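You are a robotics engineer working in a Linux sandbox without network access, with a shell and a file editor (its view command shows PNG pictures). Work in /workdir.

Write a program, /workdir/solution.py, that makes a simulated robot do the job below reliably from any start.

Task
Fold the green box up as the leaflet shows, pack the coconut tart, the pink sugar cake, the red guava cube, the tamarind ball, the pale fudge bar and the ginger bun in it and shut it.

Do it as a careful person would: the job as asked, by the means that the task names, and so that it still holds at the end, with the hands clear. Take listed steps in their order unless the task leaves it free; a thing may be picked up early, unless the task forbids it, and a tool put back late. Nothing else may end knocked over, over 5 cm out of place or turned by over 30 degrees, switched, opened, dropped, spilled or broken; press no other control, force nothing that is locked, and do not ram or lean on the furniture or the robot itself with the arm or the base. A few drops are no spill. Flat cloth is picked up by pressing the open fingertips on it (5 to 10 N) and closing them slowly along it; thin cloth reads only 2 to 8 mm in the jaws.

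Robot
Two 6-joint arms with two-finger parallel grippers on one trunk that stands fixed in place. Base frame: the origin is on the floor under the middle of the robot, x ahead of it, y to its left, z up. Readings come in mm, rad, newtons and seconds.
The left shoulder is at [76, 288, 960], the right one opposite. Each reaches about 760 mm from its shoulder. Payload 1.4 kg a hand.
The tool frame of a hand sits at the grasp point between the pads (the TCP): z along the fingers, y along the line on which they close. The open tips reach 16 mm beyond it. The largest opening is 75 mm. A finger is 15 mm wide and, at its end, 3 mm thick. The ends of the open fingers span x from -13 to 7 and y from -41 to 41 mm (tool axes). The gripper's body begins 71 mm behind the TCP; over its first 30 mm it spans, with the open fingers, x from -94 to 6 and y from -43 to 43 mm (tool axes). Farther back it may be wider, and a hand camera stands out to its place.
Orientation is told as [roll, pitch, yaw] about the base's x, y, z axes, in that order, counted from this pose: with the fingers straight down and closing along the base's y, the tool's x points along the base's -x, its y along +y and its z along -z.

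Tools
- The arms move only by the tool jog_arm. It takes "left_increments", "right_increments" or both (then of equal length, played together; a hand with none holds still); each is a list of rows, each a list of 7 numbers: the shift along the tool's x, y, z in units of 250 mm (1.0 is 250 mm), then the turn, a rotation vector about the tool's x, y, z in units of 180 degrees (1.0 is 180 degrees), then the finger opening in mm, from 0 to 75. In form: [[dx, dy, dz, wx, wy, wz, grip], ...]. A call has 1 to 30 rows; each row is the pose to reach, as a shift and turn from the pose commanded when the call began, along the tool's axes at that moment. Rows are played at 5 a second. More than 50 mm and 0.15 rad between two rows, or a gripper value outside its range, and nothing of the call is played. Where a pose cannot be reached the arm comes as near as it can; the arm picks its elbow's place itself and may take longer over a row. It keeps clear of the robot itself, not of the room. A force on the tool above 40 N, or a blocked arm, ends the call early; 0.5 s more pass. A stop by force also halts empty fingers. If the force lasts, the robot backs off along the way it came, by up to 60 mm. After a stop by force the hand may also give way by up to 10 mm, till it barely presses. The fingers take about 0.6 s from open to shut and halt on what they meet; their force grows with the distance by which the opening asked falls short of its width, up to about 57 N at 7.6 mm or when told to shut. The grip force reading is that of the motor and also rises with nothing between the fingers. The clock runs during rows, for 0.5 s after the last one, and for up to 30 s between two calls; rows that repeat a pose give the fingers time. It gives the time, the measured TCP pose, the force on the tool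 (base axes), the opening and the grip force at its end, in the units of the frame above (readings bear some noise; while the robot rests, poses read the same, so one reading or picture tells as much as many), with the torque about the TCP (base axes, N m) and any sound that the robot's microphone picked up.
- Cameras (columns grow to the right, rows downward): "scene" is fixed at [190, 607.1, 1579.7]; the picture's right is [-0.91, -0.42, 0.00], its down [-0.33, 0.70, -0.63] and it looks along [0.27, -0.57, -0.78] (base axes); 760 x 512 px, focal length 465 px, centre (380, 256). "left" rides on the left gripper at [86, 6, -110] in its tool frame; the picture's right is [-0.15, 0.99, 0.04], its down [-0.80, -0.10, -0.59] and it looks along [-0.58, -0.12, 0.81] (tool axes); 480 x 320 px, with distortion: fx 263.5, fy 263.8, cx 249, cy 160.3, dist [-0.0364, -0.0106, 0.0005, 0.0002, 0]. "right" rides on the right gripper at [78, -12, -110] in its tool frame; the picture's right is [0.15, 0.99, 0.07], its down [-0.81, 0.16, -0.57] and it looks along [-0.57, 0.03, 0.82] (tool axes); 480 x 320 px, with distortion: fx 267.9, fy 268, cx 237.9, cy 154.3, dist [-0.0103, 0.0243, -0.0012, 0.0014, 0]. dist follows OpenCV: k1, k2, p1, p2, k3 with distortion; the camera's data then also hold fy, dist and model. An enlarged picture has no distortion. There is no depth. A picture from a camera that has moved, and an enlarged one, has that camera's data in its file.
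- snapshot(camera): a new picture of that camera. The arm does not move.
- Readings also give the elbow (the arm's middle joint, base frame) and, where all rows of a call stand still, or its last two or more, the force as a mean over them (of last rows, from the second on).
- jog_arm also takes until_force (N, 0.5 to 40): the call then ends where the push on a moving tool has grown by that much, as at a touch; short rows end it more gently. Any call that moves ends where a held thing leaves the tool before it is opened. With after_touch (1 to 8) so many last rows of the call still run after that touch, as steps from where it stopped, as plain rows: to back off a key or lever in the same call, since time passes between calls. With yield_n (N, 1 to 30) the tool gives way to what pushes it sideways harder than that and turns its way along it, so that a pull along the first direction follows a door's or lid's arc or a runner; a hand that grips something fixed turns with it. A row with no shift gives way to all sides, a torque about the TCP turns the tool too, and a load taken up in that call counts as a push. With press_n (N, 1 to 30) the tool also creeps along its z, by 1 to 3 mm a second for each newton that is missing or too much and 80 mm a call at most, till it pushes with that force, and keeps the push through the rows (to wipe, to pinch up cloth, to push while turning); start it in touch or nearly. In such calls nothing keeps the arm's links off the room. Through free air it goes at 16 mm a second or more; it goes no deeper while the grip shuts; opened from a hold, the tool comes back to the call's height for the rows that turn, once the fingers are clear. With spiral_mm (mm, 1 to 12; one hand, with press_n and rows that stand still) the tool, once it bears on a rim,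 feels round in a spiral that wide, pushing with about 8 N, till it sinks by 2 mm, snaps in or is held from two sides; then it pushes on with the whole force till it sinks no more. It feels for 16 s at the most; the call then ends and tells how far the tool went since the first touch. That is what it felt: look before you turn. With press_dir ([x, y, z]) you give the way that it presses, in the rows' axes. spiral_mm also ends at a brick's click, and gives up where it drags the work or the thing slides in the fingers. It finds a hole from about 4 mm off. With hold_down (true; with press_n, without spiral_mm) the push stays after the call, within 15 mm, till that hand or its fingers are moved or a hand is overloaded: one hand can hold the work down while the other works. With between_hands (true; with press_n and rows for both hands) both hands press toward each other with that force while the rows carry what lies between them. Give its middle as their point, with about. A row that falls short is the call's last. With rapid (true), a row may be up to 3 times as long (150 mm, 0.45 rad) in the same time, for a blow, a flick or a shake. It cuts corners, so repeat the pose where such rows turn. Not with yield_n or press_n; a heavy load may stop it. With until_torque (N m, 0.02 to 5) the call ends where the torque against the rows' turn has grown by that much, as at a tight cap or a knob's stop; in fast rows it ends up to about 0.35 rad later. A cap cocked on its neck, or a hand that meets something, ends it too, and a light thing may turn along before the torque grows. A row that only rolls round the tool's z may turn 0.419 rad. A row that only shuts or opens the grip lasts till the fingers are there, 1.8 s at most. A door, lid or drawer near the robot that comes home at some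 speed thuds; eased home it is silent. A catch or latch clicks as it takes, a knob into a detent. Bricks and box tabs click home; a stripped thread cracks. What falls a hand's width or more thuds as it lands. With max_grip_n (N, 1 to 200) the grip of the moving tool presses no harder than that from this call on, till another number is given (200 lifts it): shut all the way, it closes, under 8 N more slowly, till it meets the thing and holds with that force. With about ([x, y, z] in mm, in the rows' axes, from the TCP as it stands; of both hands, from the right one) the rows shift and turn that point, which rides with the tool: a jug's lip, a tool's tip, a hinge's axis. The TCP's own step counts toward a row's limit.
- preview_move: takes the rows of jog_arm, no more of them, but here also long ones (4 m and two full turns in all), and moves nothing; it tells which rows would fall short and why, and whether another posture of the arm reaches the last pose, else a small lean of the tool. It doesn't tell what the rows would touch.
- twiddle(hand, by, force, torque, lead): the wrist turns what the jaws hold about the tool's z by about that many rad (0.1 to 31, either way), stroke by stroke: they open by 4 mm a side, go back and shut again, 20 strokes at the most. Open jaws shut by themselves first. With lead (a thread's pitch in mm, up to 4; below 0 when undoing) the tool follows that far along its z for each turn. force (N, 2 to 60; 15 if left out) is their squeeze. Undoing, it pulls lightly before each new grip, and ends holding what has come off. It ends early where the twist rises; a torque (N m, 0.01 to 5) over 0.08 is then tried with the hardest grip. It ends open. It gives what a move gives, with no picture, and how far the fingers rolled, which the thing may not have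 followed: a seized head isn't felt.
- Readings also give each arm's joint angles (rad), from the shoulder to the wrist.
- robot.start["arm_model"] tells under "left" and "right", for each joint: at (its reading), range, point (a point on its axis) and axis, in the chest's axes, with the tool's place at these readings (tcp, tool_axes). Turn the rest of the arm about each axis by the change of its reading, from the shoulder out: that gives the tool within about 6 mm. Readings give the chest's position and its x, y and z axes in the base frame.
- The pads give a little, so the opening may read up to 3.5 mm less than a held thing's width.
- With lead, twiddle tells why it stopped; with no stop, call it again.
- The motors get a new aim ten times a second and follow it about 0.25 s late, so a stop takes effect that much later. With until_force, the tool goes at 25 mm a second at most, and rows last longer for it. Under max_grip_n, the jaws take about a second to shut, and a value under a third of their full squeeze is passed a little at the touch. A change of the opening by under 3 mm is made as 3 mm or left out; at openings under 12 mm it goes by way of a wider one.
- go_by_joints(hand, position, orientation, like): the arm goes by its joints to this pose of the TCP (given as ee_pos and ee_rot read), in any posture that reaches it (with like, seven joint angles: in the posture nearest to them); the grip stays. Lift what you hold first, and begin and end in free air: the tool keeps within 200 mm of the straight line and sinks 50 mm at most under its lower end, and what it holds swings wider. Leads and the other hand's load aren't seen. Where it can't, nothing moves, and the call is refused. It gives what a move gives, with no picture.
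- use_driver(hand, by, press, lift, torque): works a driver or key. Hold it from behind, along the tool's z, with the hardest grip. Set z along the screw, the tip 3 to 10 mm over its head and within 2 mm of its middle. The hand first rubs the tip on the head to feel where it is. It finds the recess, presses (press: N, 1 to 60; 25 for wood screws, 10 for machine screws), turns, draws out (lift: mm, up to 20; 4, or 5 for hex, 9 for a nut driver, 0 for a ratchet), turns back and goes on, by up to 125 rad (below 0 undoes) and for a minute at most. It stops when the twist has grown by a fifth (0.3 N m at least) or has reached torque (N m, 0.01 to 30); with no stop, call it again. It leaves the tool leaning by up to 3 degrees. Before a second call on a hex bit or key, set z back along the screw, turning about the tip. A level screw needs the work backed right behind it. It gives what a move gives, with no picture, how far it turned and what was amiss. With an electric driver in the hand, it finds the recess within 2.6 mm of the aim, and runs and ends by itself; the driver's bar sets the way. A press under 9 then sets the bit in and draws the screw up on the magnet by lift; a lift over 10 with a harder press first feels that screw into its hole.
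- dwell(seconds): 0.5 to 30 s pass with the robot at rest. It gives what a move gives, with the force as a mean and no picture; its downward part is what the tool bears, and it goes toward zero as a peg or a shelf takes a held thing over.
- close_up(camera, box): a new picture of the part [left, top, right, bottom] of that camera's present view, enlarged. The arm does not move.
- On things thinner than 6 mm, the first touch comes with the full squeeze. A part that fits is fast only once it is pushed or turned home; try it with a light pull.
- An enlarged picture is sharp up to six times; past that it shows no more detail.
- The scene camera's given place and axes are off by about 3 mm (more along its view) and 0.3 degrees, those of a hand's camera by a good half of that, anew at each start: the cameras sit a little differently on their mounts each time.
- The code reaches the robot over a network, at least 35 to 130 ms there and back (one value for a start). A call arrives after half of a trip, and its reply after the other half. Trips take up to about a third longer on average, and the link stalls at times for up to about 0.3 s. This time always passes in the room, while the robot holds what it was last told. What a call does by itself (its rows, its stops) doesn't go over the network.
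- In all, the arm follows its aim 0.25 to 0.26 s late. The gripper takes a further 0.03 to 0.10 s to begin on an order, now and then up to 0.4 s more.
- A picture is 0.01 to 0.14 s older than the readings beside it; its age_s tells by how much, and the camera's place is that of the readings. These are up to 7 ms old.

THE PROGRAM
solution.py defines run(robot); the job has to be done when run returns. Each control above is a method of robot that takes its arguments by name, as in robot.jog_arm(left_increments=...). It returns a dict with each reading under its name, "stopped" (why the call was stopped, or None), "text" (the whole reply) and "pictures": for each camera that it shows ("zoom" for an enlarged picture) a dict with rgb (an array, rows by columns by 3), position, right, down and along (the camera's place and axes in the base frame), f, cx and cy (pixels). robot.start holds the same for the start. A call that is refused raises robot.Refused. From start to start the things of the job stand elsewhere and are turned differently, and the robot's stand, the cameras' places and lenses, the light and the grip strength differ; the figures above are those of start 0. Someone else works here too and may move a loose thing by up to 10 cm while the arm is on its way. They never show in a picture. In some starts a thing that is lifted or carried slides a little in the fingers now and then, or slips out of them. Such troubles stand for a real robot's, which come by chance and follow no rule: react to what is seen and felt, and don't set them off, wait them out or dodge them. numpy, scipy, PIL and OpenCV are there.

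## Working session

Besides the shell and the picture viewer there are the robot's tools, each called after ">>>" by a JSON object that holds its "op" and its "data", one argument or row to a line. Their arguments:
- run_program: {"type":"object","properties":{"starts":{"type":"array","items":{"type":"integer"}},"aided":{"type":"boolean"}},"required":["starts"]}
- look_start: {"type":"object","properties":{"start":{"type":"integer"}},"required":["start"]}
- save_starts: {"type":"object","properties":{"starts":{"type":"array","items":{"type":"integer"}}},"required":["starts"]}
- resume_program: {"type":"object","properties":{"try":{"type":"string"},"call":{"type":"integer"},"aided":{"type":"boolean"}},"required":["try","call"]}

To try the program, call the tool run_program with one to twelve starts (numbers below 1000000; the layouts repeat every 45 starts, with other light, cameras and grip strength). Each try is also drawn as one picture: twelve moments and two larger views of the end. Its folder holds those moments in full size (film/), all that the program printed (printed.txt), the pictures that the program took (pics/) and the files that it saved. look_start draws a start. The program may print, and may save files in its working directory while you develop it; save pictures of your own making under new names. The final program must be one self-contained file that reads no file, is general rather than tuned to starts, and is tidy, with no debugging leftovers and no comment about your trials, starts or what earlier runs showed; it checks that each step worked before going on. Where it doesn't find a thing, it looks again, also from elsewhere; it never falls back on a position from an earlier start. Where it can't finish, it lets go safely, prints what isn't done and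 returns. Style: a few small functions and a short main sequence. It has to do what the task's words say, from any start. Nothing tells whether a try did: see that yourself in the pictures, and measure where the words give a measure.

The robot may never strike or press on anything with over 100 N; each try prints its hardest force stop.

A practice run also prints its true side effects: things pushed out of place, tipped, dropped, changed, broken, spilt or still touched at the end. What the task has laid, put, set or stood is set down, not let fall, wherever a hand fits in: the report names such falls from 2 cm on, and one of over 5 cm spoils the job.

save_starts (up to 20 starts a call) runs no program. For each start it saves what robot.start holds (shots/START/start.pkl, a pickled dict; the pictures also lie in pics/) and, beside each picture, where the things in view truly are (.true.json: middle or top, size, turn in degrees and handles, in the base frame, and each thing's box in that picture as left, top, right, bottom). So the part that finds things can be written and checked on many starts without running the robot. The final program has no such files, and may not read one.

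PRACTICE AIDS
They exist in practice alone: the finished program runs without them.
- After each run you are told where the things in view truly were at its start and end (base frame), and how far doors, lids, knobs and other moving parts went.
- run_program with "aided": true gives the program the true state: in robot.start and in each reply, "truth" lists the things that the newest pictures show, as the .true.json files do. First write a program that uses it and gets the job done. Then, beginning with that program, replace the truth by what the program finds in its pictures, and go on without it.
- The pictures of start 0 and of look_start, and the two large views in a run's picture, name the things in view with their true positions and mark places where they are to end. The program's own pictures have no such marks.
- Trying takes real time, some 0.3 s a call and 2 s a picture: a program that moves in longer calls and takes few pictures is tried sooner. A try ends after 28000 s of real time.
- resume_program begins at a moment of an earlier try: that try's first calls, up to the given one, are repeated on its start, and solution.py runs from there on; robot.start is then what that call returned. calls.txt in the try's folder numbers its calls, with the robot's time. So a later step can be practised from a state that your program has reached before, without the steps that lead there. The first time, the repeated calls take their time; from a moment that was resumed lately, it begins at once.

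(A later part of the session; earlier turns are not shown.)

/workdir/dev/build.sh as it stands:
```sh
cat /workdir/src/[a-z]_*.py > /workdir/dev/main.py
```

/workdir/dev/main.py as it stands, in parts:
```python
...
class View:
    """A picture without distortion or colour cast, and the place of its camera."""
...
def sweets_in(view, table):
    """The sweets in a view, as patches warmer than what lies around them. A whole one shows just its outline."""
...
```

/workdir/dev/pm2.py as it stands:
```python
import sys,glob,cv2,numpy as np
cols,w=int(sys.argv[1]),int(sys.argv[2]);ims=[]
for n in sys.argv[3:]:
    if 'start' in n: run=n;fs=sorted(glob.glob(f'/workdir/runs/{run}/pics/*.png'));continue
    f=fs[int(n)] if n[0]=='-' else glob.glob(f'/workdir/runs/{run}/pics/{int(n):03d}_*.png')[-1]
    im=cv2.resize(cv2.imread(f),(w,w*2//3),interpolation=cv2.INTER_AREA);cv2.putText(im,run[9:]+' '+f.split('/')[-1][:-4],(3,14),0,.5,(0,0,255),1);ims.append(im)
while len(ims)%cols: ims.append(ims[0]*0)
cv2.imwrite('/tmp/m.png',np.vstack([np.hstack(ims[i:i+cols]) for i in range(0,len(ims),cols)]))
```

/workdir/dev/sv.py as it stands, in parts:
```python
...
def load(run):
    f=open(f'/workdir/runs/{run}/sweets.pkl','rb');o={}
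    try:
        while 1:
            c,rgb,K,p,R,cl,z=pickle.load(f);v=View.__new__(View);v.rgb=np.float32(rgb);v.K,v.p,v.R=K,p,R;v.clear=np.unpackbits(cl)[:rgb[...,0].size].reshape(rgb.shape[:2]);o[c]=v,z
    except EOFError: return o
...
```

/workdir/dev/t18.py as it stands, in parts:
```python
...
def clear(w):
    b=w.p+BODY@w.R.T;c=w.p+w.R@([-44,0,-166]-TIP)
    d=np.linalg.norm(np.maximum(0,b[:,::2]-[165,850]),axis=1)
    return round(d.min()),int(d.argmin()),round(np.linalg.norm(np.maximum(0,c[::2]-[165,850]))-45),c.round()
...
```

```bash
cd /workdir && n=$(grep -n go_by runs/175_start37/calls.txt | tail -2 | head -1 | cut -d: -f1); sed -n "$((n-32)),$((n+8))p" runs/175_start37/calls.txt | awk '{printf "%s:%.1f%s ", $1, $2-p, ($4=="jog_arm"?"":$4); p=$2}'; echo; n=$(grep -n go_by runs/175_start41/calls.txt | cut -d: -f1 | tr '\n' ' '); echo $n; cd dev; (timeout 200 python dry2.py 13 | cut -c1-150 & timeout 200 python dry3.py 25 3; wait); awk 'length>120' main.py
```

```text
752:1534.0 753:1.6 754:1.6 755:1.0 756:1.6 757:1.4 758:1.9 759:1.3 760:3.0 761:5.4 762:0.1snapshot 763:5.6 764:3.2 765:2.0 766:1.0 767:1.2 768:2.8 769:1.1 770:6.7 771:6.6 772:3.3 773:5.4 774:2.5 775:1.4 776:0.1snapshot 777:4.4 778:1.8 779:1.6 780:1.6 781:3.8 782:1.2 783:1.4 784:0.8go_by_joints 785:2.6 786:0.8 787:1.4 788:1.3 789:0.9go_by_joints 790:2.2 791:1.2 792:3.6 
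147 152 286 289 557 635
get_bearings 46 {}
sides_up 93 {'z': (18, 'sides_up:956>fold_up:882'), 'plate': (29, 'fold_up:874>catch:844')}
ears_in 46 {'z': (29, 'ears_in:1027>hold_down:995'), 'hands': (33, 'ears_in:1030>ear_in:1013')}
front_wall_up 22 {}
front_wall_over 44 {}
back_wall_up 12 {}
wings_up 92 {}
flap_in 53 {'z': (34, 'flap_in:1235>fold_up:882')}
set_down 11 {}
pack 117 {'plate': (29, 'put:1448>grip:297')}
lid_over 9 {}
shut 194 {'plate': (33, 'shut:1650>wings_in:1603')}
```

>>> {"op": "save_starts", "data": {
  "starts": [28,29,30,31,32,33,34,35,36,37,38,39,40,41,42,43,44]
}}

```text
shots/28: start.pkl, pics/000_scene.true.json, pics/000_right.true.json, pics/000_left.true.json
shots/29: start.pkl, pics/000_scene.true.json, pics/000_right.true.json, pics/000_left.true.json
shots/30: start.pkl, pics/000_scene.true.json, pics/000_right.true.json, pics/000_left.true.json
shots/31: start.pkl, pics/000_scene.true.json, pics/000_right.true.json, pics/000_left.true.json
shots/32: start.pkl, pics/000_scene.true.json, pics/000_right.true.json, pics/000_left.true.json
shots/33: start.pkl, pics/000_scene.true.json, pics/000_right.true.json, pics/000_left.true.json
shots/34: start.pkl, pics/000_scene.true.json, pics/000_right.true.json, pics/000_left.true.json
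shots/35: start.pkl, pics/000_scene.true.json, pics/000_right.true.json, pics/000_left.true.json
shots/36: start.pkl, pics/000_scene.true.json, pics/000_right.true.json, pics/000_left.true.json
shots/37: start.pkl, pics/000_scene.true.json, pics/000_right.true.json, pics/000_left.true.json
shots/38: start.pkl, pics/000_scene.true.json, pics/000_right.true.json, pics/000_left.true.json
shots/39: start.pkl, pics/000_scene.true.json, pics/000_right.true.json, pics/000_left.true.json
shots/40: start.pkl, pics/000_scene.true.json, pics/000_right.true.json, pics/000_left.true.json
shots/41: start.pkl, pics/000_scene.true.json, pics/000_right.true.json, pics/000_left.true.json
shots/42: start.pkl, pics/000_scene.true.json, pics/000_right.true.json, pics/000_left.true.json
shots/43: start.pkl, pics/000_scene.true.json, pics/000_right.true.json, pics/000_left.true.json
shots/44: start.pkl, pics/000_scene.true.json, pics/000_right.true.json, pics/000_left.true.json
```

```bash
cd /workdir && sh dev/build.sh && cp dev/main.py solution.py && rm -rf /tmp/src_176 && cp -r src /tmp/src_176; cd dev; (setsid nohup sh -c 'for s in $(seq 28 44) 0 4 13 22 27; do for k in 1 2; do nice -n 19 timeout 600 python dry3.py $s $((s*7+k)); done; done; echo finished' > /tmp/sweep.txt 2>&1 &)
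```

```text
(no output)
```

>>> {"op": "run_program", "data": {
  "starts": [43,83,85,87,182,184,194,205]
}}

```text
start 43: the program ran to its end; ended at 13 s after 14 calls; force stops 0; side effects: none; picture: runs/177_start43/film.png
truly, at the start (base frame, mm): green box middle [381.0, 201.0, 742.0], turned -3.0 degrees; coconut tart middle [410.0, -196.0, 754.0], turned 173.0 degrees; green box inside top [381.0, 203.0, 743.0], turned -3.0 degrees; pink sugar cake middle [490.0, -192.0, 755.0], turned -12.0 degrees; red guava cube middle [421.0, -126.0, 758.0], turned 174.0 degrees; tamarind ball middle [519.0, -110.0, 758.0], turned -84.0 degrees; pale fudge bar middle [420.0, -66.0, 755.0], turned 171.0 degrees; ginger bun middle [514.0, -34.0, 755.0], turned 44.0 degrees; green box front wall middle [376.0, 98.0, 742.0], turned to -0.0 degrees (shut 90.0, open 0.0); green box wall top middle [375.0, 73.0, 742.0], turned to -0.0 degrees (shut 90.0, open 0.0); green box left side middle [253.0, 207.0, 742.0], turned to 0.0 degrees (shut 90.0, open 0.0); green box inner wall middle [374.0, 48.0, 742.0], turned to 0.0 degrees (shut 90.0, open 0.0); green box left front ear middle [248.0, 102.0, 742.0], turned to 0.0 degrees (shut 90.0, open 0.0); green box back wall middle [386.0, 304.0, 742.0], turned to -0.0 degrees (shut 90.0, open 0.0); green box right side middle [509.0, 195.0, 742.0], turned to 0.0 degrees (shut 90.0, open 0.0); green box right front ear middle [504.0, 89.0, 742.0], turned to 0.0 degrees (shut 90.0, open 0.0)
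truly, at the end (base frame, mm): green box middle [381.0, 201.0, 742.0], turned -3.0 degrees; coconut tart middle [410.0, -196.0, 754.0], turned 173.0 degrees; green box inside top [381.0, 203.0, 743.0], turned -3.0 degrees; pink sugar cake middle [490.0, -192.0, 755.0], turned -12.0 degrees; red guava cube middle [421.0, -126.0, 758.0], turned 174.0 degrees; tamarind ball middle [519.0, -110.0, 758.0], turned -84.0 degrees; pale fudge bar middle [420.0, -66.0, 755.0], turned 171.0 degrees; ginger bun middle [514.0, -34.0, 755.0], turned 44.0 degrees; green box left lid wing middle [273.0, 410.0, 742.0], turned to 0.0 degrees (shut 90.0, open 0.0); green box lid middle [391.0, 402.0, 742.0], turned to 0.0 degrees (shut 90.0, open 0.0); green box left back ear middle [258.0, 310.0, 742.0], turned to 0.0 degrees (shut 90.0, open 0.0); green box back wall middle [386.0, 304.0, 742.0], turned to -0.0 degrees (shut 90.0, open 0.0); green box lid flap middle [395.0, 495.0, 742.0], turned to 0.0 degrees (shut 90.0, open 0.0); green box left side middle [253.0, 207.0, 742.0], turned to 0.0 degrees (shut 90.0, open 0.0); green box right lid wing middle [509.0, 399.0, 742.0], turned to 0.0 degrees (shut 90.0, open 0.0); green box right back ear middle [514.0, 297.0, 742.0], turned to 0.0 degrees (shut 90.0, open 0.0)
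truly, parts that move: green box front wall turns from 90 (shut) to 0 (open) degrees: -0 at the start, -0 to -0 on the way, -0 at the end; green box wall top turns from 90 (shut) to 0 (open) degrees: -0 at the start, -0 to -0 on the way, -0 at the end; green box left side turns from 90 (shut) to 0 (open) degrees: 0 at the start, 0 to 0 on the way, 0 at the end; green box inner wall turns from 90 (shut) to 0 (open) degrees: 0 at the start, 0 to 0 on the way, 0 at the end; green box left front ear turns from 90 (shut) to 0 (open) degrees: 0 at the start, 0 to 0 on the way, 0 at the end; green box back wall turns from 90 (shut) to 0 (open) degrees: -0 at the start, -0 to -0 on the way, -0 at the end; green box right side turns from 90 (shut) to 0 (open) degrees: 0 at the start, 0 to 0 on the way, 0 at the end; green box right front ear turns from 90 (shut) to 0 (open) degrees: 0 at the start, 0 to 0 on the way, 0 at the end
get_bearings: the right hand cannot reach [   7. -710. 1002.]
get_bearings: the right hand cannot reach [   7. -710. 1002.]
get_bearings: the right hand cannot reach [   7. -710. 1002.]
get_bearings: the right hand cannot reach [   7. -710. 1002.]
get_bearings: the right hand cannot reach [   7. -710. 1002.]
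get_bearings: the right hand cannot reach [   7. -710. 1002.]
Not done: get_bearings, sides_up, ears_in, front_wall_up, front_wall_over, back_wall_up, wings_up, flap_in, set_down, pack, lid_over, shut

start 83: the program ran to its end; ended at 1761 s after 882 calls; force stops 0; side effects: none; picture: runs/177_start83/film.png
truly, at the start (base frame, mm): green box middle [487.0, -33.0, 749.0], turned 19.0 degrees; coconut tart middle [537.0, -287.0, 762.0], turned 80.0 degrees; green box inside top [487.0, -31.0, 751.0], turned 19.0 degrees; pink sugar cake middle [628.0, -408.0, 763.0], turned 151.0 degrees; red guava cube middle [576.0, -371.0, 764.0], turned 16.0 degrees; tamarind ball middle [517.0, -388.0, 766.0], turned 89.0 degrees; pale fudge bar middle [484.0, -339.0, 762.0], turned 9.0 degrees; ginger bun middle [554.0, -455.0, 764.0], turned -37.0 degrees; green box left back ear middle [333.0, 23.0, 749.0], turned to 0.0 degrees (shut 90.0, open 0.0); green box left side middle [366.0, -74.0, 749.0], turned to 0.0 degrees (shut 90.0, open 0.0); green box left lid wing middle [310.0, 123.0, 749.0], turned to 0.0 degrees (shut 90.0, open 0.0); green box left front ear middle [400.0, -174.0, 749.0], turned to 0.0 degrees (shut 90.0, open 0.0); green box back wall middle [454.0, 65.0, 749.0], turned to -0.0 degrees (shut 90.0, open 0.0); green box lid middle [423.0, 158.0, 749.0], turned to 0.0 degrees (shut 90.0, open 0.0); green box front wall middle [520.0, -131.0, 749.0], turned to -0.0 degrees (shut 90.0, open 0.0); green box wall top middle [528.0, -154.0, 749.0], turned to -0.0 degrees (shut 90.0, open 0.0)
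truly, at the end (base frame, mm): green box middle [426.0, 203.0, 749.0], turned 66.0 degrees; coconut tart middle [385.0, 219.0, 761.0], turned -160.0 degrees; green box inside top [425.0, 204.0, 751.0], turned 66.0 degrees; pink sugar cake middle [417.0, 144.0, 762.0], turned -54.0 degrees; red guava cube middle [363.0, 166.0, 763.0], turned 119.0 degrees; tamarind ball middle [465.0, 247.0, 765.0], turned -143.0 degrees; pale fudge bar middle [406.0, 276.0, 761.0], turned 120.0 degrees; ginger bun middle [443.0, 196.0, 763.0], turned 105.0 degrees; green box right back ear middle [388.0, 310.0, 771.0], turned to 89.4 degrees (shut 90.0, open 0.0); green box back wall middle [351.0, 236.0, 771.0], turned to 87.6 degrees (shut 90.0, open 0.0); green box right lid wing middle [464.0, 299.0, 773.0], turned to 87.5 degrees (shut 90.0, open 0.0); green box right side middle [470.0, 300.0, 771.0], turned to 90.0 degrees (shut 90.0, open 0.0); green box lid middle [420.0, 206.0, 789.0], turned to 94.9 degrees (shut 90.0, open 0.0); green box left back ear middle [322.0, 160.0, 771.0], turned to 90.2 degrees (shut 90.0, open 0.0); baking tray middle [549.0, -378.0, 752.0], turned 39.0 degrees; green box wall top middle [498.0, 171.0, 793.0], turned to 79.7 degrees (shut 90.0, open 0.0)
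truly, parts that move: green box left back ear turns from 90 (shut) to 0 (open) degrees: 0 at the start, -1.8 to 148.6 on the way, 90.2 at the end; green box left side turns from 90 (shut) to 0 (open) degrees: 0 at the start, 0 to 133.3 on the way, 89.6 at the end; green box left lid wing turns from 90 (shut) to 0 (open) degrees: 0 at the start, 0 to 98.2 on the way, 87.4 at the end; green box left front ear turns from 90 (shut) to 0 (open) degrees: 0 at the start, -0.5 to 149.8 on the way, 89.5 at the end; green box back wall turns from 90 (shut) to 0 (open) degrees: -0 at the start, -0.9 to 90.4 on the way, 87.6 at the end; green box lid turns from 90 (shut) to 0 (open) degrees: 0 at the start, -0.2 to 94.9 on the way, 94.9 at the end; green box front wall turns from 90 (shut) to 0 (open) degrees: -0 at the start, -4.3 to 90.7 on the way, 89.4 at the end; green box wall top turns from 90 (shut) to 0 (open) degrees: -0 at the start, -0.1 to 98.5 on the way, 79.7 at the end
shut: left hand out of reach, approached as far as the arm can: row 1 (row 1: the arm can't take that pose from this posture; short by 0.0 mm and 0.052 rad)
The box is folded, packed and shut.

start 85: the program ran to its end; ended at 1774 s after 869 calls; force stops 2, the hardest at 40 N; side effects: none; picture: runs/177_start85/film.png
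truly, at the start (base frame, mm): green box middle [376.0, 213.0, 748.0], turned 46.0 degrees; coconut tart middle [514.0, -97.0, 761.0], turned -86.0 degrees; green box inside top [375.0, 214.0, 750.0], turned 46.0 degrees; pink sugar cake middle [502.0, -30.0, 763.0], turned -120.0 degrees; red guava cube middle [463.0, -113.0, 764.0], turned -155.0 degrees; tamarind ball middle [419.0, -58.0, 766.0], turned -118.0 degrees; pale fudge bar middle [364.0, -127.0, 762.0], turned 41.0 degrees; ginger bun middle [361.0, -65.0, 762.0], turned 100.0 degrees; green box left side middle [287.0, 120.0, 748.0], turned to 0.0 degrees (shut 90.0, open 0.0); green box left front ear middle [363.0, 47.0, 748.0], turned to 0.0 degrees (shut 90.0, open 0.0); green box left back ear middle [213.0, 191.0, 748.0], turned to 0.0 degrees (shut 90.0, open 0.0); green box front wall middle [450.0, 141.0, 748.0], turned to -0.0 degrees (shut 90.0, open 0.0); green box wall top middle [468.0, 124.0, 748.0], turned to -0.0 degrees (shut 90.0, open 0.0); green box back wall middle [301.0, 284.0, 748.0], turned to -0.0 degrees (shut 90.0, open 0.0); green box inner wall middle [486.0, 107.0, 748.0], turned to 0.0 degrees (shut 90.0, open 0.0); green box left lid wing middle [147.0, 269.0, 748.0], turned to 0.0 degrees (shut 90.0, open 0.0)
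truly, at the end (base frame, mm): green box middle [420.0, 207.0, 748.0], turned 67.0 degrees; coconut tart middle [438.0, 196.0, 760.0], turned 14.0 degrees; green box inside top [419.0, 207.0, 750.0], turned 67.0 degrees; pink sugar cake middle [414.0, 143.0, 762.0], turned -54.0 degrees; red guava cube middle [464.0, 251.0, 762.0], turned -64.0 degrees; tamarind ball middle [362.0, 165.0, 764.0], turned -23.0 degrees; pale fudge bar middle [407.0, 274.0, 761.0], turned 120.0 degrees; ginger bun middle [384.0, 221.0, 761.0], turned -173.0 degrees; green box back wall middle [345.0, 240.0, 770.0], turned to 88.3 degrees (shut 90.0, open 0.0); green box right lid wing middle [457.0, 303.0, 771.0], turned to 87.5 degrees (shut 90.0, open 0.0); green box right side middle [463.0, 304.0, 770.0], turned to 90.0 degrees (shut 90.0, open 0.0); green box lid middle [414.0, 209.0, 788.0], turned to 94.3 degrees (shut 90.0, open 0.0); green box left back ear middle [316.0, 162.0, 770.0], turned to 91.2 degrees (shut 90.0, open 0.0); green box wall top middle [492.0, 175.0, 792.0], turned to 80.8 degrees (shut 90.0, open 0.0); green box lid flap middle [481.0, 180.0, 767.0], turned to 98.4 degrees (shut 90.0, open 0.0); green box inner wall middle [489.0, 177.0, 771.0], turned to 98.1 degrees (shut 90.0, open 0.0)
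truly, parts that move: green box left side turns from 90 (shut) to 0 (open) degrees: 0 at the start, 0 to 134.7 on the way, 89.6 at the end; green box left front ear turns from 90 (shut) to 0 (open) degrees: 0 at the start, -1.3 to 150.4 on the way, 89.5 at the end; green box left back ear turns from 90 (shut) to 0 (open) degrees: 0 at the start, -2.4 to 147.9 on the way, 91.2 at the end; green box front wall turns from 90 (shut) to 0 (open) degrees: -0 at the start, -3.2 to 91.2 on the way, 89.4 at the end; green box wall top turns from 90 (shut) to 0 (open) degrees: -0 at the start, -0.1 to 98.6 on the way, 80.8 at the end; green box back wall turns from 90 (shut) to 0 (open) degrees: -0 at the start, -0.7 to 90.5 on the way, 88.3 at the end; green box inner wall turns from 90 (shut) to 0 (open) degrees: 0 at the start, 0 to 108 on the way, 98.1 at the end; green box left lid wing turns from 90 (shut) to 0 (open) degrees: 0 at the start, 0 to 100.7 on the way, 87.4 at the end
The box is folded, packed and shut.

start 87: the program ran to its end; ended at 1864 s after 901 calls; force stops 2, the hardest at 40 N; side effects: none; picture: runs/177_start87/film.png
truly, at the start (base frame, mm): green box middle [352.0, 337.0, 741.0], turned -9.0 degrees; coconut tart middle [558.0, -87.0, 754.0], turned -101.0 degrees; green box inside top [352.0, 339.0, 743.0], turned -9.0 degrees; pink sugar cake middle [496.0, -23.0, 755.0], turned 177.0 degrees; red guava cube middle [509.0, -134.0, 756.0], turned -61.0 degrees; tamarind ball middle [472.0, -78.0, 758.0], turned 22.0 degrees; pale fudge bar middle [484.0, -204.0, 754.0], turned 165.0 degrees; ginger bun middle [408.0, -153.0, 755.0], turned -8.0 degrees; green box wall top middle [332.0, 210.0, 741.0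], turned to -0.0 degrees (shut 90.0, open 0.0); green box inner wall middle [328.0, 186.0, 741.0], turned to 0.0 degrees (shut 90.0, open 0.0); green box front wall middle [336.0, 235.0, 741.0], turned to -0.0 degrees (shut 90.0, open 0.0); green box right front ear middle [462.0, 213.0, 741.0], turned to 0.0 degrees (shut 90.0, open 0.0); green box right side middle [479.0, 317.0, 741.0], turned to 0.0 degrees (shut 90.0, open 0.0); green box left front ear middle [209.0, 253.0, 741.0], turned to 0.0 degrees (shut 90.0, open 0.0); green box left side middle [225.0, 357.0, 741.0], turned to 0.0 degrees (shut 90.0, open 0.0); green box back wall middle [368.0, 439.0, 741.0], turned to -0.0 degrees (shut 90.0, open 0.0)
truly, at the end (base frame, mm): green box middle [413.0, 213.0, 741.0], turned 66.0 degrees; coconut tart middle [408.0, 153.0, 753.0], turned -8.0 degrees; green box inside top [412.0, 213.0, 743.0], turned 66.0 degrees; pink sugar cake middle [431.0, 207.0, 754.0], turned -58.0 degrees; red guava cube middle [455.0, 262.0, 755.0], turned 28.0 degrees; tamarind ball middle [351.0, 182.0, 757.0], turned 111.0 degrees; pale fudge bar middle [375.0, 236.0, 753.0], turned -55.0 degrees; ginger bun middle [396.0, 291.0, 755.0], turned 89.0 degrees; green box right back ear middle [375.0, 319.0, 763.0], turned to 89.7 degrees (shut 90.0, open 0.0); green box back wall middle [339.0, 245.0, 763.0], turned to 90.3 degrees (shut 90.0, open 0.0); green box right lid wing middle [452.0, 308.0, 764.0], turned to 87.4 degrees (shut 90.0, open 0.0); green box right side middle [456.0, 310.0, 763.0], turned to 89.4 degrees (shut 90.0, open 0.0); green box lid middle [409.0, 214.0, 781.0], turned to 92.3 degrees (shut 90.0, open 0.0); green box left back ear middle [309.0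, 168.0, 763.0], turned to 91.7 degrees (shut 90.0, open 0.0); green box wall top middle [485.0, 181.0, 785.0], turned to 80.1 degrees (shut 90.0, open 0.0); green box lid flap middle [476.0, 185.0, 760.0], turned to 96.6 degrees (shut 90.0, open 0.0)
truly, parts that move: green box wall top turns from 90 (shut) to 0 (open) degrees: -0 at the start, -0.1 to 98.9 on the way, 80.1 at the end; green box inner wall turns from 90 (shut) to 0 (open) degrees: 0 at the start, 0 to 109.5 on the way, 98.8 at the end; green box front wall turns from 90 (shut) to 0 (open) degrees: -0 at the start, -1 to 91 on the way, 89.4 at the end; green box right front ear turns from 90 (shut) to 0 (open) degrees: 0 at the start, -24.3 to 150.6 on the way, 89.5 at the end; green box right side turns from 90 (shut) to 0 (open) degrees: 0 at the start, 0 to 146.4 on the way, 89.4 at the end; green box left front ear turns from 90 (shut) to 0 (open) degrees: 0 at the start, -3.7 to 148.8 on the way, 89.5 at the end; green box left side turns from 90 (shut) to 0 (open) degrees: 0 at the start, 0 to 137 on the way, 89.4 at the end; green box back wall turns from 90 (shut) to 0 (open) degrees: -0 at the start, -0.4 to 90.3 on the way, 90.3 at the end
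The box is folded, packed and shut.

start 182: the program ran to its end; ended at 1439 s after 704 calls; force stops 0; side effects: none; picture: runs/177_start182/film.png
truly, at the start (base frame, mm): green box middle [454.0, 43.0, 740.0], turned 21.0 degrees; coconut tart middle [495.0, -316.0, 753.0], turned 88.0 degrees; green box inside top [453.0, 45.0, 742.0], turned 21.0 degrees; pink sugar cake middle [440.0, -213.0, 755.0], turned 171.0 degrees; red guava cube middle [369.0, -250.0, 755.0], turned -102.0 degrees; tamarind ball middle [427.0, -287.0, 757.0], turned 91.0 degrees; pale fudge bar middle [538.0, -268.0, 752.0], turned 150.0 degrees; ginger bun middle [393.0, -175.0, 755.0], turned 69.0 degrees; green box left side middle [334.0, -3.0, 740.0], turned to 0.0 degrees (shut 90.0, open 0.0); green box left back ear middle [298.0, 92.0, 740.0], turned to 0.0 degrees (shut 90.0, open 0.0); green box left front ear middle [373.0, -101.0, 740.0], turned to 0.0 degrees (shut 90.0, open 0.0); green box left lid wing middle [270.0, 190.0, 740.0], turned to 0.0 degrees (shut 90.0, open 0.0); green box back wall middle [417.0, 139.0, 740.0], turned to -0.0 degrees (shut 90.0, open 0.0); baking tray middle [446.0, -262.0, 743.0], turned -112.0 degrees; green box front wall middle [491.0, -53.0, 740.0], turned to -0.0 degrees (shut 90.0, open 0.0); green box lid middle [381.0, 231.0, 740.0], turned to 0.0 degrees (shut 90.0, open 0.0)
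truly, at the end (base frame, mm): green box middle [366.0, 171.0, 740.0], turned 1.0 degrees; coconut tart middle [495.0, -316.0, 753.0], turned 88.0 degrees; green box inside top [366.0, 173.0, 742.0], turned 1.0 degrees; pink sugar cake middle [440.0, -214.0, 755.0], turned 171.0 degrees; red guava cube middle [401.0, 206.0, 754.0], turned -35.0 degrees; tamarind ball middle [427.0, -287.0, 757.0], turned 91.0 degrees; pale fudge bar middle [538.0, -268.0, 753.0], turned 150.0 degrees; ginger bun middle [392.0, -176.0, 755.0], turned 69.0 degrees; green box lid flap middle [362.0, 403.0, 867.0], turned to 93.0 degrees (shut 90.0, open 0.0); green box left lid wing middle [250.0, 344.0, 821.0], turned to 48.0 degrees (shut 90.0, open 0.0); green box lid middle [363.0, 351.0, 809.0], turned to -0.2 degrees (shut 90.0, open 0.0); green box right lid wing middle [476.0, 348.0, 821.0], turned to 48.1 degrees (shut 90.0, open 0.0); green box left back ear middle [282.0, 249.0, 762.0], turned to 87.0 degrees (shut 90.0, open 0.0); green box back wall middle [364.0, 271.0, 753.0], turned to 35.2 degrees (shut 90.0, open 0.0); green box right back ear middle [447.0, 252.0, 762.0], turned to 88.0 degrees (shut 90.0, open 0.0); baking tray middle [446.0, -263.0, 743.0], turned -112.0 degrees
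truly, parts that move: green box left side turns from 90 (shut) to 0 (open) degrees: 0 at the start, 0 to 138.7 on the way, 88.6 at the end; green box left back ear turns from 90 (shut) to 0 (open) degrees: 0 at the start, -6.5 to 148.3 on the way, 87 at the end; green box left front ear turns from 90 (shut) to 0 (open) degrees: 0 at the start, -6.4 to 148.9 on the way, 89.5 at the end; green box left lid wing turns from 90 (shut) to 0 (open) degrees: 0 at the start, 0 to 83.5 on the way, 48 at the end; green box back wall turns from 90 (shut) to 0 (open) degrees: -0 at the start, -0.8 to 77.3 on the way, 35.2 at the end; green box front wall turns from 90 (shut) to 0 (open) degrees: -0 at the start, -1.6 to 91.2 on the way, 89.4 at the end; green box lid turns from 90 (shut) to 0 (open) degrees: 0 at the start, -0.2 to 6.2 on the way, -0.2 at the end; green box wall top turns from 90 (shut) to 0 (open) degrees: -0 at the start, -0.1 to 98.7 on the way, 80.3 at the end
pack: right hand out of reach, approached as far as the arm can: row 7 (row 7: the arm would meet the robot's body; short by 10.0 mm and 0.035 rad)
pack: right hand out of reach, approached as far as the arm can: row 7 (row 7: the arm would meet the robot's body; short by 10.0 mm and 0.017 rad)
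pack: right hand out of reach, approached as far as the arm can: row 7 (row 7: the arm would meet the robot's body; short by 13.0 mm and 0.035 rad)
pack: right hand out of reach, approached as far as the arm can: row 7 (row 7: the arm would meet the robot's body; short by 14.0 mm and 0.035 rad)
pack: right hand out of reach, approached as far as the arm can: row 7 (row 7: the arm would meet the robot's body; short by 12.0 mm and 0.035 rad)
pack: right hand out of reach, approached as far as the arm can: row 7 (row 7: the arm would meet the robot's body; short by 12.0 mm and 0.035 rad)
Not done: pack, lid_over, shut

start 184: the program ran to its end; ended at 1811 s after 906 calls; force stops 0; side effects: none; picture: runs/177_start184/film.png
truly, at the start (base frame, mm): green box middle [378.0, 124.0, 750.0], turned 30.0 degrees; coconut tart middle [407.0, -208.0, 762.0], turned -38.0 degrees; green box inside top [377.0, 126.0, 751.0], turned 30.0 degrees; pink sugar cake middle [273.0, -198.0, 763.0], turned 86.0 degrees; red guava cube middle [346.0, -104.0, 763.0], turned 24.0 degrees; tamarind ball middle [345.0, -191.0, 766.0], turned 157.0 degrees; pale fudge bar middle [438.0, -142.0, 762.0], turned -50.0 degrees; ginger bun middle [264.0, -104.0, 764.0], turned -49.0 degrees; baking tray middle [344.0, -158.0, 752.0], turned -92.0 degrees; green box left side middle [267.0, 60.0, 750.0], turned to 0.0 degrees (shut 90.0, open 0.0); green box left front ear middle [320.0, -31.0, 750.0], turned to 0.0 degrees (shut 90.0, open 0.0); green box left back ear middle [216.0, 149.0, 750.0], turned to 0.0 degrees (shut 90.0, open 0.0); green box front wall middle [430.0, 35.0, 750.0], turned to -0.0 degrees (shut 90.0, open 0.0); green box inner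 wall middle [455.0, -7.0, 750.0], turned to 0.0 degrees (shut 90.0, open 0.0); green box back wall middle [326.0, 214.0, 750.0], turned to -0.0 degrees (shut 90.0, open 0.0); green box wall top middle [443.0, 14.0, 750.0], turned to -0.0 degrees (shut 90.0, open 0.0)
truly, at the end (base frame, mm): green box middle [423.0, 213.0, 750.0], turned 67.0 degrees; coconut tart middle [387.0, 229.0, 761.0], turned 74.0 degrees; green box inside top [422.0, 214.0, 751.0], turned 67.0 degrees; pink sugar cake middle [467.0, 258.0, 763.0], turned 116.0 degrees; red guava cube middle [412.0, 287.0, 763.0], turned 120.0 degrees; tamarind ball middle [420.0, 152.0, 765.0], turned -98.0 degrees; pale fudge bar middle [365.0, 173.0, 762.0], turned 117.0 degrees; ginger bun middle [445.0, 207.0, 763.0], turned 11.0 degrees; green box right back ear middle [384.0, 320.0, 771.0], turned to 89.8 degrees (shut 90.0, open 0.0); green box back wall middle [348.0, 246.0, 771.0], turned to 90.4 degrees (shut 90.0, open 0.0); green box right lid wing middle [462.0, 309.0, 773.0], turned to 87.5 degrees (shut 90.0, open 0.0); green box right side middle [465.0, 311.0, 771.0], turned to 89.9 degrees (shut 90.0, open 0.0); green box lid middle [419.0, 215.0, 789.0], turned to 92.2 degrees (shut 90.0, open 0.0); green box left back ear middle [319.0, 169.0, 771.0], turned to 89.8 degrees (shut 90.0, open 0.0); baking tray middle [344.0, -157.0, 752.0], turned -92.0 degrees; green box wall top middle [495.0, 182.0, 793.0], turned to 80.3 degrees (shut 90.0, open 0.0)
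truly, parts that move: green box left side turns from 90 (shut) to 0 (open) degrees: 0 at the start, 0 to 134.9 on the way, 89.4 at the end; green box left front ear turns from 90 (shut) to 0 (open) degrees: 0 at the start, -1.4 to 149 on the way, 89.5 at the end; green box left back ear turns from 90 (shut) to 0 (open) degrees: 0 at the start, -1.4 to 149.8 on the way, 89.8 at the end; green box front wall turns from 90 (shut) to 0 (open) degrees: -0 at the start, -0.8 to 91 on the way, 89.4 at the end; green box inner wall turns from 90 (shut) to 0 (open) degrees: 0 at the start, 0 to 109 on the way, 98.6 at the end; green box back wall turns from 90 (shut) to 0 (open) degrees: -0 at the start, -0.4 to 90.4 on the way, 90.4 at the end; green box wall top turns from 90 (shut) to 0 (open) degrees: -0 at the start, -0.1 to 98.5 on the way, 80.3 at the end; green box left lid wing turns from 90 (shut) to 0 (open) degrees: 0 at the start, 0 to 100.2 on the way, 87.4 at the end
The box is folded, packed and shut.

start 194: the program ran to its end; ended at 13 s after 14 calls; force stops 0; side effects: none; picture: runs/177_start194/film.png
truly, at the start (base frame, mm): green box middle [464.0, 297.0, 737.0], turned -10.0 degrees; coconut tart middle [483.0, -5.0, 750.0], turned -5.0 degrees; green box inside top [464.0, 299.0, 738.0], turned -10.0 degrees; pink sugar cake middle [421.0, -9.0, 751.0], turned -67.0 degrees; red guava cube middle [515.0, -72.0, 753.0], turned 156.0 degrees; tamarind ball middle [467.0, -114.0, 755.0], turned -103.0 degrees; pale fudge bar middle [563.0, -117.0, 750.0], turned 143.0 degrees; ginger bun middle [507.0, -195.0, 752.0], turned 134.0 degrees; green box left front ear middle [319.0, 217.0, 737.0], turned to 0.0 degrees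 (shut 90.0, open 0.0); green box inner wall middle [436.0, 147.0, 737.0], turned to 0.0 degrees (shut 90.0, open 0.0); green box wall top middle [441.0, 171.0, 737.0], turned to -0.0 degrees (shut 90.0, open 0.0); green box front wall middle [445.0, 196.0, 737.0], turned to -0.0 degrees (shut 90.0, open 0.0); green box left side middle [338.0, 321.0, 737.0], turned to 0.0 degrees (shut 90.0, open 0.0); green box right front ear middle [571.0, 171.0, 737.0], turned to 0.0 degrees (shut 90.0, open 0.0); green box right side middle [590.0, 274.0, 737.0], turned to 0.0 degrees (shut 90.0, open 0.0); green box left back ear middle [357.0, 421.0, 737.0], turned to 0.0 degrees (shut 90.0, open 0.0)
truly, at the end (base frame, mm): green box middle [464.0, 297.0, 737.0], turned -10.0 degrees; coconut tart middle [483.0, -5.0, 750.0], turned -5.0 degrees; green box inside top [464.0, 299.0, 738.0], turned -10.0 degrees; pink sugar cake middle [421.0, -9.0, 751.0], turned -67.0 degrees; red guava cube middle [515.0, -72.0, 753.0], turned 156.0 degrees; tamarind ball middle [467.0, -114.0, 755.0], turned -103.0 degrees; pale fudge bar middle [563.0, -117.0, 750.0], turned 143.0 degrees; ginger bun middle [507.0, -195.0, 752.0], turned 134.0 degrees; green box left side middle [338.0, 321.0, 737.0], turned to 0.0 degrees (shut 90.0, open 0.0); green box left back ear middle [357.0, 421.0, 737.0], turned to 0.0 degrees (shut 90.0, open 0.0); green box left front ear middle [319.0, 217.0, 737.0], turned to 0.0 degrees (shut 90.0, open 0.0); green box left lid wing middle [384.0, 520.0, 737.0], turned to 0.0 degrees (shut 90.0, open 0.0); green box back wall middle [482.0, 399.0, 737.0], turned to -0.0 degrees (shut 90.0, open 0.0); green box front wall middle [445.0, 196.0, 737.0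], turned to -0.0 degrees (shut 90.0, open 0.0); green box lid middle [500.0, 495.0, 737.0], turned to 0.0 degrees (shut 90.0, open 0.0); green box wall top middle [441.0, 171.0, 737.0], turned to -0.0 degrees (shut 90.0, open 0.0)
truly, parts that move: green box left front ear turns from 90 (shut) to 0 (open) degrees: 0 at the start, 0 to 0 on the way, 0 at the end; green box inner wall turns from 90 (shut) to 0 (open) degrees: 0 at the start, 0 to 0 on the way, 0 at the end; green box wall top turns from 90 (shut) to 0 (open) degrees: -0 at the start, -0 to -0 on the way, -0 at the end; green box front wall turns from 90 (shut) to 0 (open) degrees: -0 at the start, -0 to -0 on the way, -0 at the end; green box left side turns from 90 (shut) to 0 (open) degrees: 0 at the start, 0 to 0 on the way, 0 at the end; green box right front ear turns from 90 (shut) to 0 (open) degrees: 0 at the start, 0 to 0 on the way, 0 at the end; green box right side turns from 90 (shut) to 0 (open) degrees: 0 at the start, 0 to 0 on the way, 0 at the end; green box left back ear turns from 90 (shut) to 0 (open) degrees: 0 at the start, 0 to 0 on the way, 0 at the end
get_bearings: the right hand cannot reach [ 376. -566. 1003.]
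get_bearings: the right hand cannot reach [ 376. -566. 1003.]
get_bearings: the right hand cannot reach [ 376. -566. 1003.]
get_bearings: the right hand cannot reach [ 376. -566. 1003.]
get_bearings: the right hand cannot reach [ 376. -566. 1003.]
get_bearings: the right hand cannot reach [ 376. -566. 1003.]
Not done: get_bearings, sides_up, ears_in, front_wall_up, front_wall_over, back_wall_up, wings_up, flap_in, set_down, pack, lid_over, shut

start 205: the program ran to its end; ended at 2479 s after 1276 calls; force stops 2, the hardest at 49 N; side effects: none; picture: runs/177_start205/film.png
truly, at the start (base frame, mm): green box middle [474.0, 180.0, 744.0], turned 169.0 degrees; coconut tart middle [628.0, -275.0, 756.0], turned 164.0 degrees; green box inside top [474.0, 178.0, 746.0], turned 169.0 degrees; pink sugar cake middle [677.0, -253.0, 757.0], turned -150.0 degrees; red guava cube middle [664.0, -330.0, 759.0], turned 156.0 degrees; tamarind ball middle [716.0, -348.0, 761.0], turned -3.0 degrees; pale fudge bar middle [746.0, -207.0, 758.0], turned -140.0 degrees; ginger bun middle [768.0, -294.0, 758.0], turned -48.0 degrees; green box right lid wing middle [319.0, 2.0, 744.0], turned to 0.0 degrees (shut 90.0, open 0.0); green box right back ear middle [329.0, 104.0, 744.0], turned to 0.0 degrees (shut 90.0, open 0.0); green box lid flap middle [417.0, -110.0, 744.0], turned to 0.0 degrees (shut 90.0, open 0.0); green box lid middle [435.0, -18.0, 744.0], turned to 0.0 degrees (shut 90.0, open 0.0); green box right side middle [348.0, 204.0, 744.0], turned to 0.0 degrees (shut 90.0, open 0.0); green box back wall middle [454.0, 78.0, 744.0], turned to -0.0 degrees (shut 90.0, open 0.0); green box right front ear middle [369.0, 308.0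, 744.0], turned to 0.0 degrees (shut 90.0, open 0.0); green box left lid wing middle [551.0, -43.0, 744.0], turned to 0.0 degrees (shut 90.0, open 0.0)
truly, at the end (base frame, mm): green box middle [380.0, 212.0, 744.0], turned 66.0 degrees; coconut tart middle [371.0, 277.0, 756.0], turned -75.0 degrees; green box inside top [379.0, 213.0, 746.0], turned 66.0 degrees; pink sugar cake middle [417.0, 262.0, 757.0], turned -64.0 degrees; red guava cube middle [348.0, 224.0, 759.0], turned -55.0 degrees; tamarind ball middle [322.0, 173.0, 760.0], turned 120.0 degrees; pale fudge bar middle [395.0, 208.0, 757.0], turned -60.0 degrees; ginger bun middle [376.0, 158.0, 757.0], turned 84.0 degrees; green box right back ear middle [341.0, 319.0, 766.0], turned to 89.5 degrees (shut 90.0, open 0.0); green box right lid wing middle [418.0, 308.0, 768.0], turned to 87.5 degrees (shut 90.0, open 0.0); green box right side middle [423.0, 310.0, 766.0], turned to 89.9 degrees (shut 90.0, open 0.0); green box back wall middle [305.0, 245.0, 766.0], turned to 89.0 degrees (shut 90.0, open 0.0); green box lid middle [375.0, 214.0, 784.0], turned to 93.5 degrees (shut 90.0, open 0.0); green box left back ear middle [276.0, 168.0, 766.0], turned to 92.1 degrees (shut 90.0, open 0.0); green box wall top middle [452.0, 181.0, 788.0], turned to 79.3 degrees (shut 90.0, open 0.0); green box lid flap middle [443.0, 185.0, 764.0], turned to 95.8 degrees (shut 90.0, open 0.0)
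truly, parts that move: green box right lid wing turns from 90 (shut) to 0 (open) degrees: 0 at the start, 0 to 98.4 on the way, 87.5 at the end; green box right back ear turns from 90 (shut) to 0 (open) degrees: 0 at the start, -25.6 to 149.4 on the way, 89.5 at the end; green box lid flap turns from 90 (shut) to 0 (open) degrees: 0 at the start, 0 to 161.9 on the way, 95.8 at the end; green box lid turns from 90 (shut) to 0 (open) degrees: 0 at the start, -0.4 to 93.5 on the way, 93.5 at the end; green box right side turns from 90 (shut) to 0 (open) degrees: 0 at the start, 0 to 146.6 on the way, 89.9 at the end; green box back wall turns from 90 (shut) to 0 (open) degrees: -0 at the start, -0.6 to 89 on the way, 89 at the end; green box right front ear turns from 90 (shut) to 0 (open) degrees: 0 at the start, -25.1 to 150.4 on the way, 89.6 at the end; green box left lid wing turns from 90 (shut) to 0 (open) degrees: 0 at the start, 0 to 96 on the way, 87.4 at the end
sides_up: the fingers missed the panel
shut: the card does not give way
shut: the card does not give way
The box is folded, packed and shut.
```

```bash
cd /workdir; cat /tmp/sweep.txt; cat > dev/cl.sh <<'EOF'
sed -n "$2,$3p" /workdir/runs/$1/calls.txt | awk '{printf "%s:%.1f%s ", $1, $2-p, ($4=="jog_arm"?"":substr($4,1,4)); p=$2}'; echo
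EOF
sh dev/cl.sh 177_start182 575 645; ls runs/177_start182/pics | grep png | tail -50 | head -22 | tr '\n' ' '; echo; ls runs/177_start205/pics | grep png | tail -24 | tr '\n' ' '; echo; grep -n go_by runs/177_start83/calls.txt;  ls runs/177_start83/pics | grep png | tail -16 | tr '\n' ' '; python dev/pm2.py 4 320 177_start182 -4 -5 -6 -7 177_start205 -1 -4 -7 -10 -13 -14 -15 -16
```

```text
bash: line 1235: setsid: command not found
575:1211.0 576:1.0 577:0.9 578:1.0 579:0.9 580:1.4 581:1.6 582:0.7 583:3.9 584:5.7 585:0.1snap 586:5.9 587:2.1 588:0.1snap 589:2.3 590:0.7 591:1.4 592:1.3 593:0.8go_b 594:3.6 595:0.7go_b 596:1.6 597:1.2 598:3.5 599:0.1snap 600:0.1clos 601:3.5 602:0.0snap 603:2.8 604:4.2 605:0.0snap 606:5.9 607:2.2 608:0.0snap 609:2.3 610:0.7 611:1.4 612:1.3 613:0.8go_b 614:3.6 615:0.7go_b 616:1.6 617:1.3 618:3.7 619:0.1snap 620:0.1clos 621:3.3 622:0.1snap 623:2.5 624:4.2 625:0.0snap 626:5.9 627:2.2 628:0.0snap 629:2.3 630:0.7 631:1.4 632:1.3 633:0.8go_b 634:3.6 635:0.7go_b 636:1.7 637:1.2 638:3.8 639:0.0snap 640:0.1clos 641:3.5 642:0.1snap 643:2.5 644:4.2 645:0.0snap 
446_left.png 455_left.png 466_left.png 484_left.png 486_left.png 496_left.png 505_left.png 515_left.png 532_left.png 534_left.png 545_left.png 555_left.png 566_left.png 587_left.png 596_left.png 609_left.png 612_left.png 615_right.png 617_right.png 620_right.png 642_left.png 645_right.png 
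923_right.png 925_right.png 927_right.png 929_right.png 931_right.png 933_right.png 935_right.png 937_right.png 939_right.png 941_right.png 943_right.png 945_scene.png 946_zoom.png 948_right.png 950_right.png 956_right.png 959_left.png 962_right.png 964_right.png 966_right.png 968_right.png 970_right.png 972_right.png 975_right.png 
357:357 746.9 s go_by_joints
359:359 751.0 s go_by_joints
810:810 1609.4 s go_by_joints
815:815 1616.8 s go_by_joints
813_right.png 815_right.png 817_right.png 819_right.png 822_right.png 848_left.png 862_left.png 880_scene.png 881_zoom.png 884_right.png 915_scene.png 916_zoom.png 919_right.png 936_scene.png 937_zoom.png 940_right.png 
```

View /tmp/m.png

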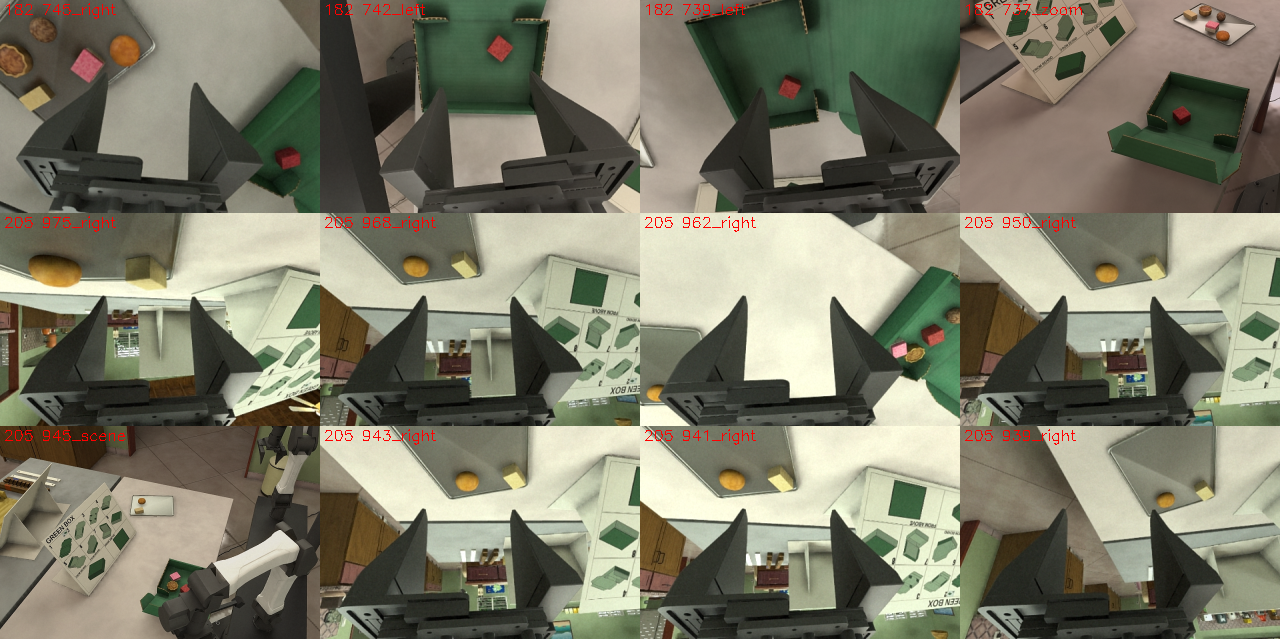

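```bash
cd /workdir && sed -i "s/fs=sorted(glob.glob(f'\/workdir\/runs\/{run}\/pics\/\*.png'))/fs=sorted(glob.glob(f'\/workdir\/runs\/{run}\/pics\/*.png'),key=lambda f:int(f.split('\/')[-1].split('_')[0]))/" dev/pm2.py; python dev/pm2.py 4 320 177_start205 -11 -10 -8 -7 -5 -4 -2 -1 177_start83 848 862 881 884; sh dev/cl.sh 177_start83 790 812; sh dev/cl.sh 177_start205 1120 1180; cd dev; cat > t.py <<'EOF'
import json,glob
from main import *
def pic(run,n):
    f=glob.glob(f'/workdir/runs/{run}/pics/{n:03d}_*.png')[0];p=json.load(open(f[:-3]+'json'));p['rgb']=cv2.imread(f)[...,::-1]
    if 'dist' in p: p['dist']=np.array(p['dist'])
    return p
for n in 615,645,745:
    v=View(pic('177_start182',n));v.clear[200:]=0;print(n,[(s.name[:4],s.p.round(),s.whole) for s in sweets_in(v,739)])
EOF
python t.py
```

```text
790:1559.1 791:2.1 792:1.3 793:2.9 794:1.2 795:6.6 796:6.6 797:3.4 798:5.3 799:2.3 800:1.5 801:0.1snap 802:3.6 803:1.8 804:1.0 805:1.6 806:1.6 807:3.8 808:1.2 809:1.6 810:0.8go_b 811:3.0 812:0.8 
1120:2246.2 1121:0.9 1122:1.0 1123:0.9 1124:1.2 1125:1.2 1126:1.1 1127:1.2 1128:1.1 1129:1.2 1130:1.3 1131:1.1 1132:1.2 1133:1.2 1134:1.1 1135:1.2 1136:1.1 1137:1.2 1138:1.2 1139:1.1 1140:1.2 1141:1.3 1142:1.2 1143:1.2 1144:4.6 1145:1.6 1146:4.7 1147:4.2 1148:0.0snap 1149:0.2clos 1150:6.2 1151:5.6 1152:0.1snap 1153:6.3 1154:3.1 1155:1.8 1156:1.7 1157:1.0 1158:0.9 1159:1.8 1160:0.8 1161:0.8 1162:0.8 1163:0.7 1164:0.8 1165:0.7 1166:0.8 1167:0.7 1168:0.8 1169:0.7 1170:0.8 1171:0.7 1172:0.8 1173:0.7 1174:0.8 1175:0.8 1176:0.7 1177:0.8 1178:0.7 1179:0.8 1180:0.7 
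615 [('tama', array([246.,  39., 756.]), np.False_), ('tama', array([254.,  64., 756.]), np.False_), ('red ', array([ 378., -217.,  754.]), np.False_), ('coco', array([ 402., -150.,  752.]), np.True_), ('tama', array([ 427., -262.,  756.]), np.True_), ('red ', array([ 448., -195.,  754.]), np.True_), ('pale', array([ 493., -293.,  752.]), np.False_), ('pale', array([ 541., -257.,  752.]), np.True_)]
645 [('pale', array([248.,  49., 752.]), np.False_), ('coco', array([ 403., -150.,  752.]), np.True_), ('tama', array([ 427., -262.,  756.]), np.True_), ('red ', array([ 448., -195.,  754.]), np.True_), ('pale', array([ 493., -294.,  752.]), np.False_), ('pale', array([ 542., -257.,  752.]), np.True_)]
745 [('pale', array([249.,  48., 752.]), np.False_), ('coco', array([ 403., -150.,  752.]), np.True_), ('tama', array([ 428., -262.,  756.]), np.True_), ('red ', array([ 449., -195.,  754.]), np.True_), ('pale', array([ 494., -295.,  752.]), np.False_), ('pale', array([ 542., -257.,  752.]), np.True_)]
```

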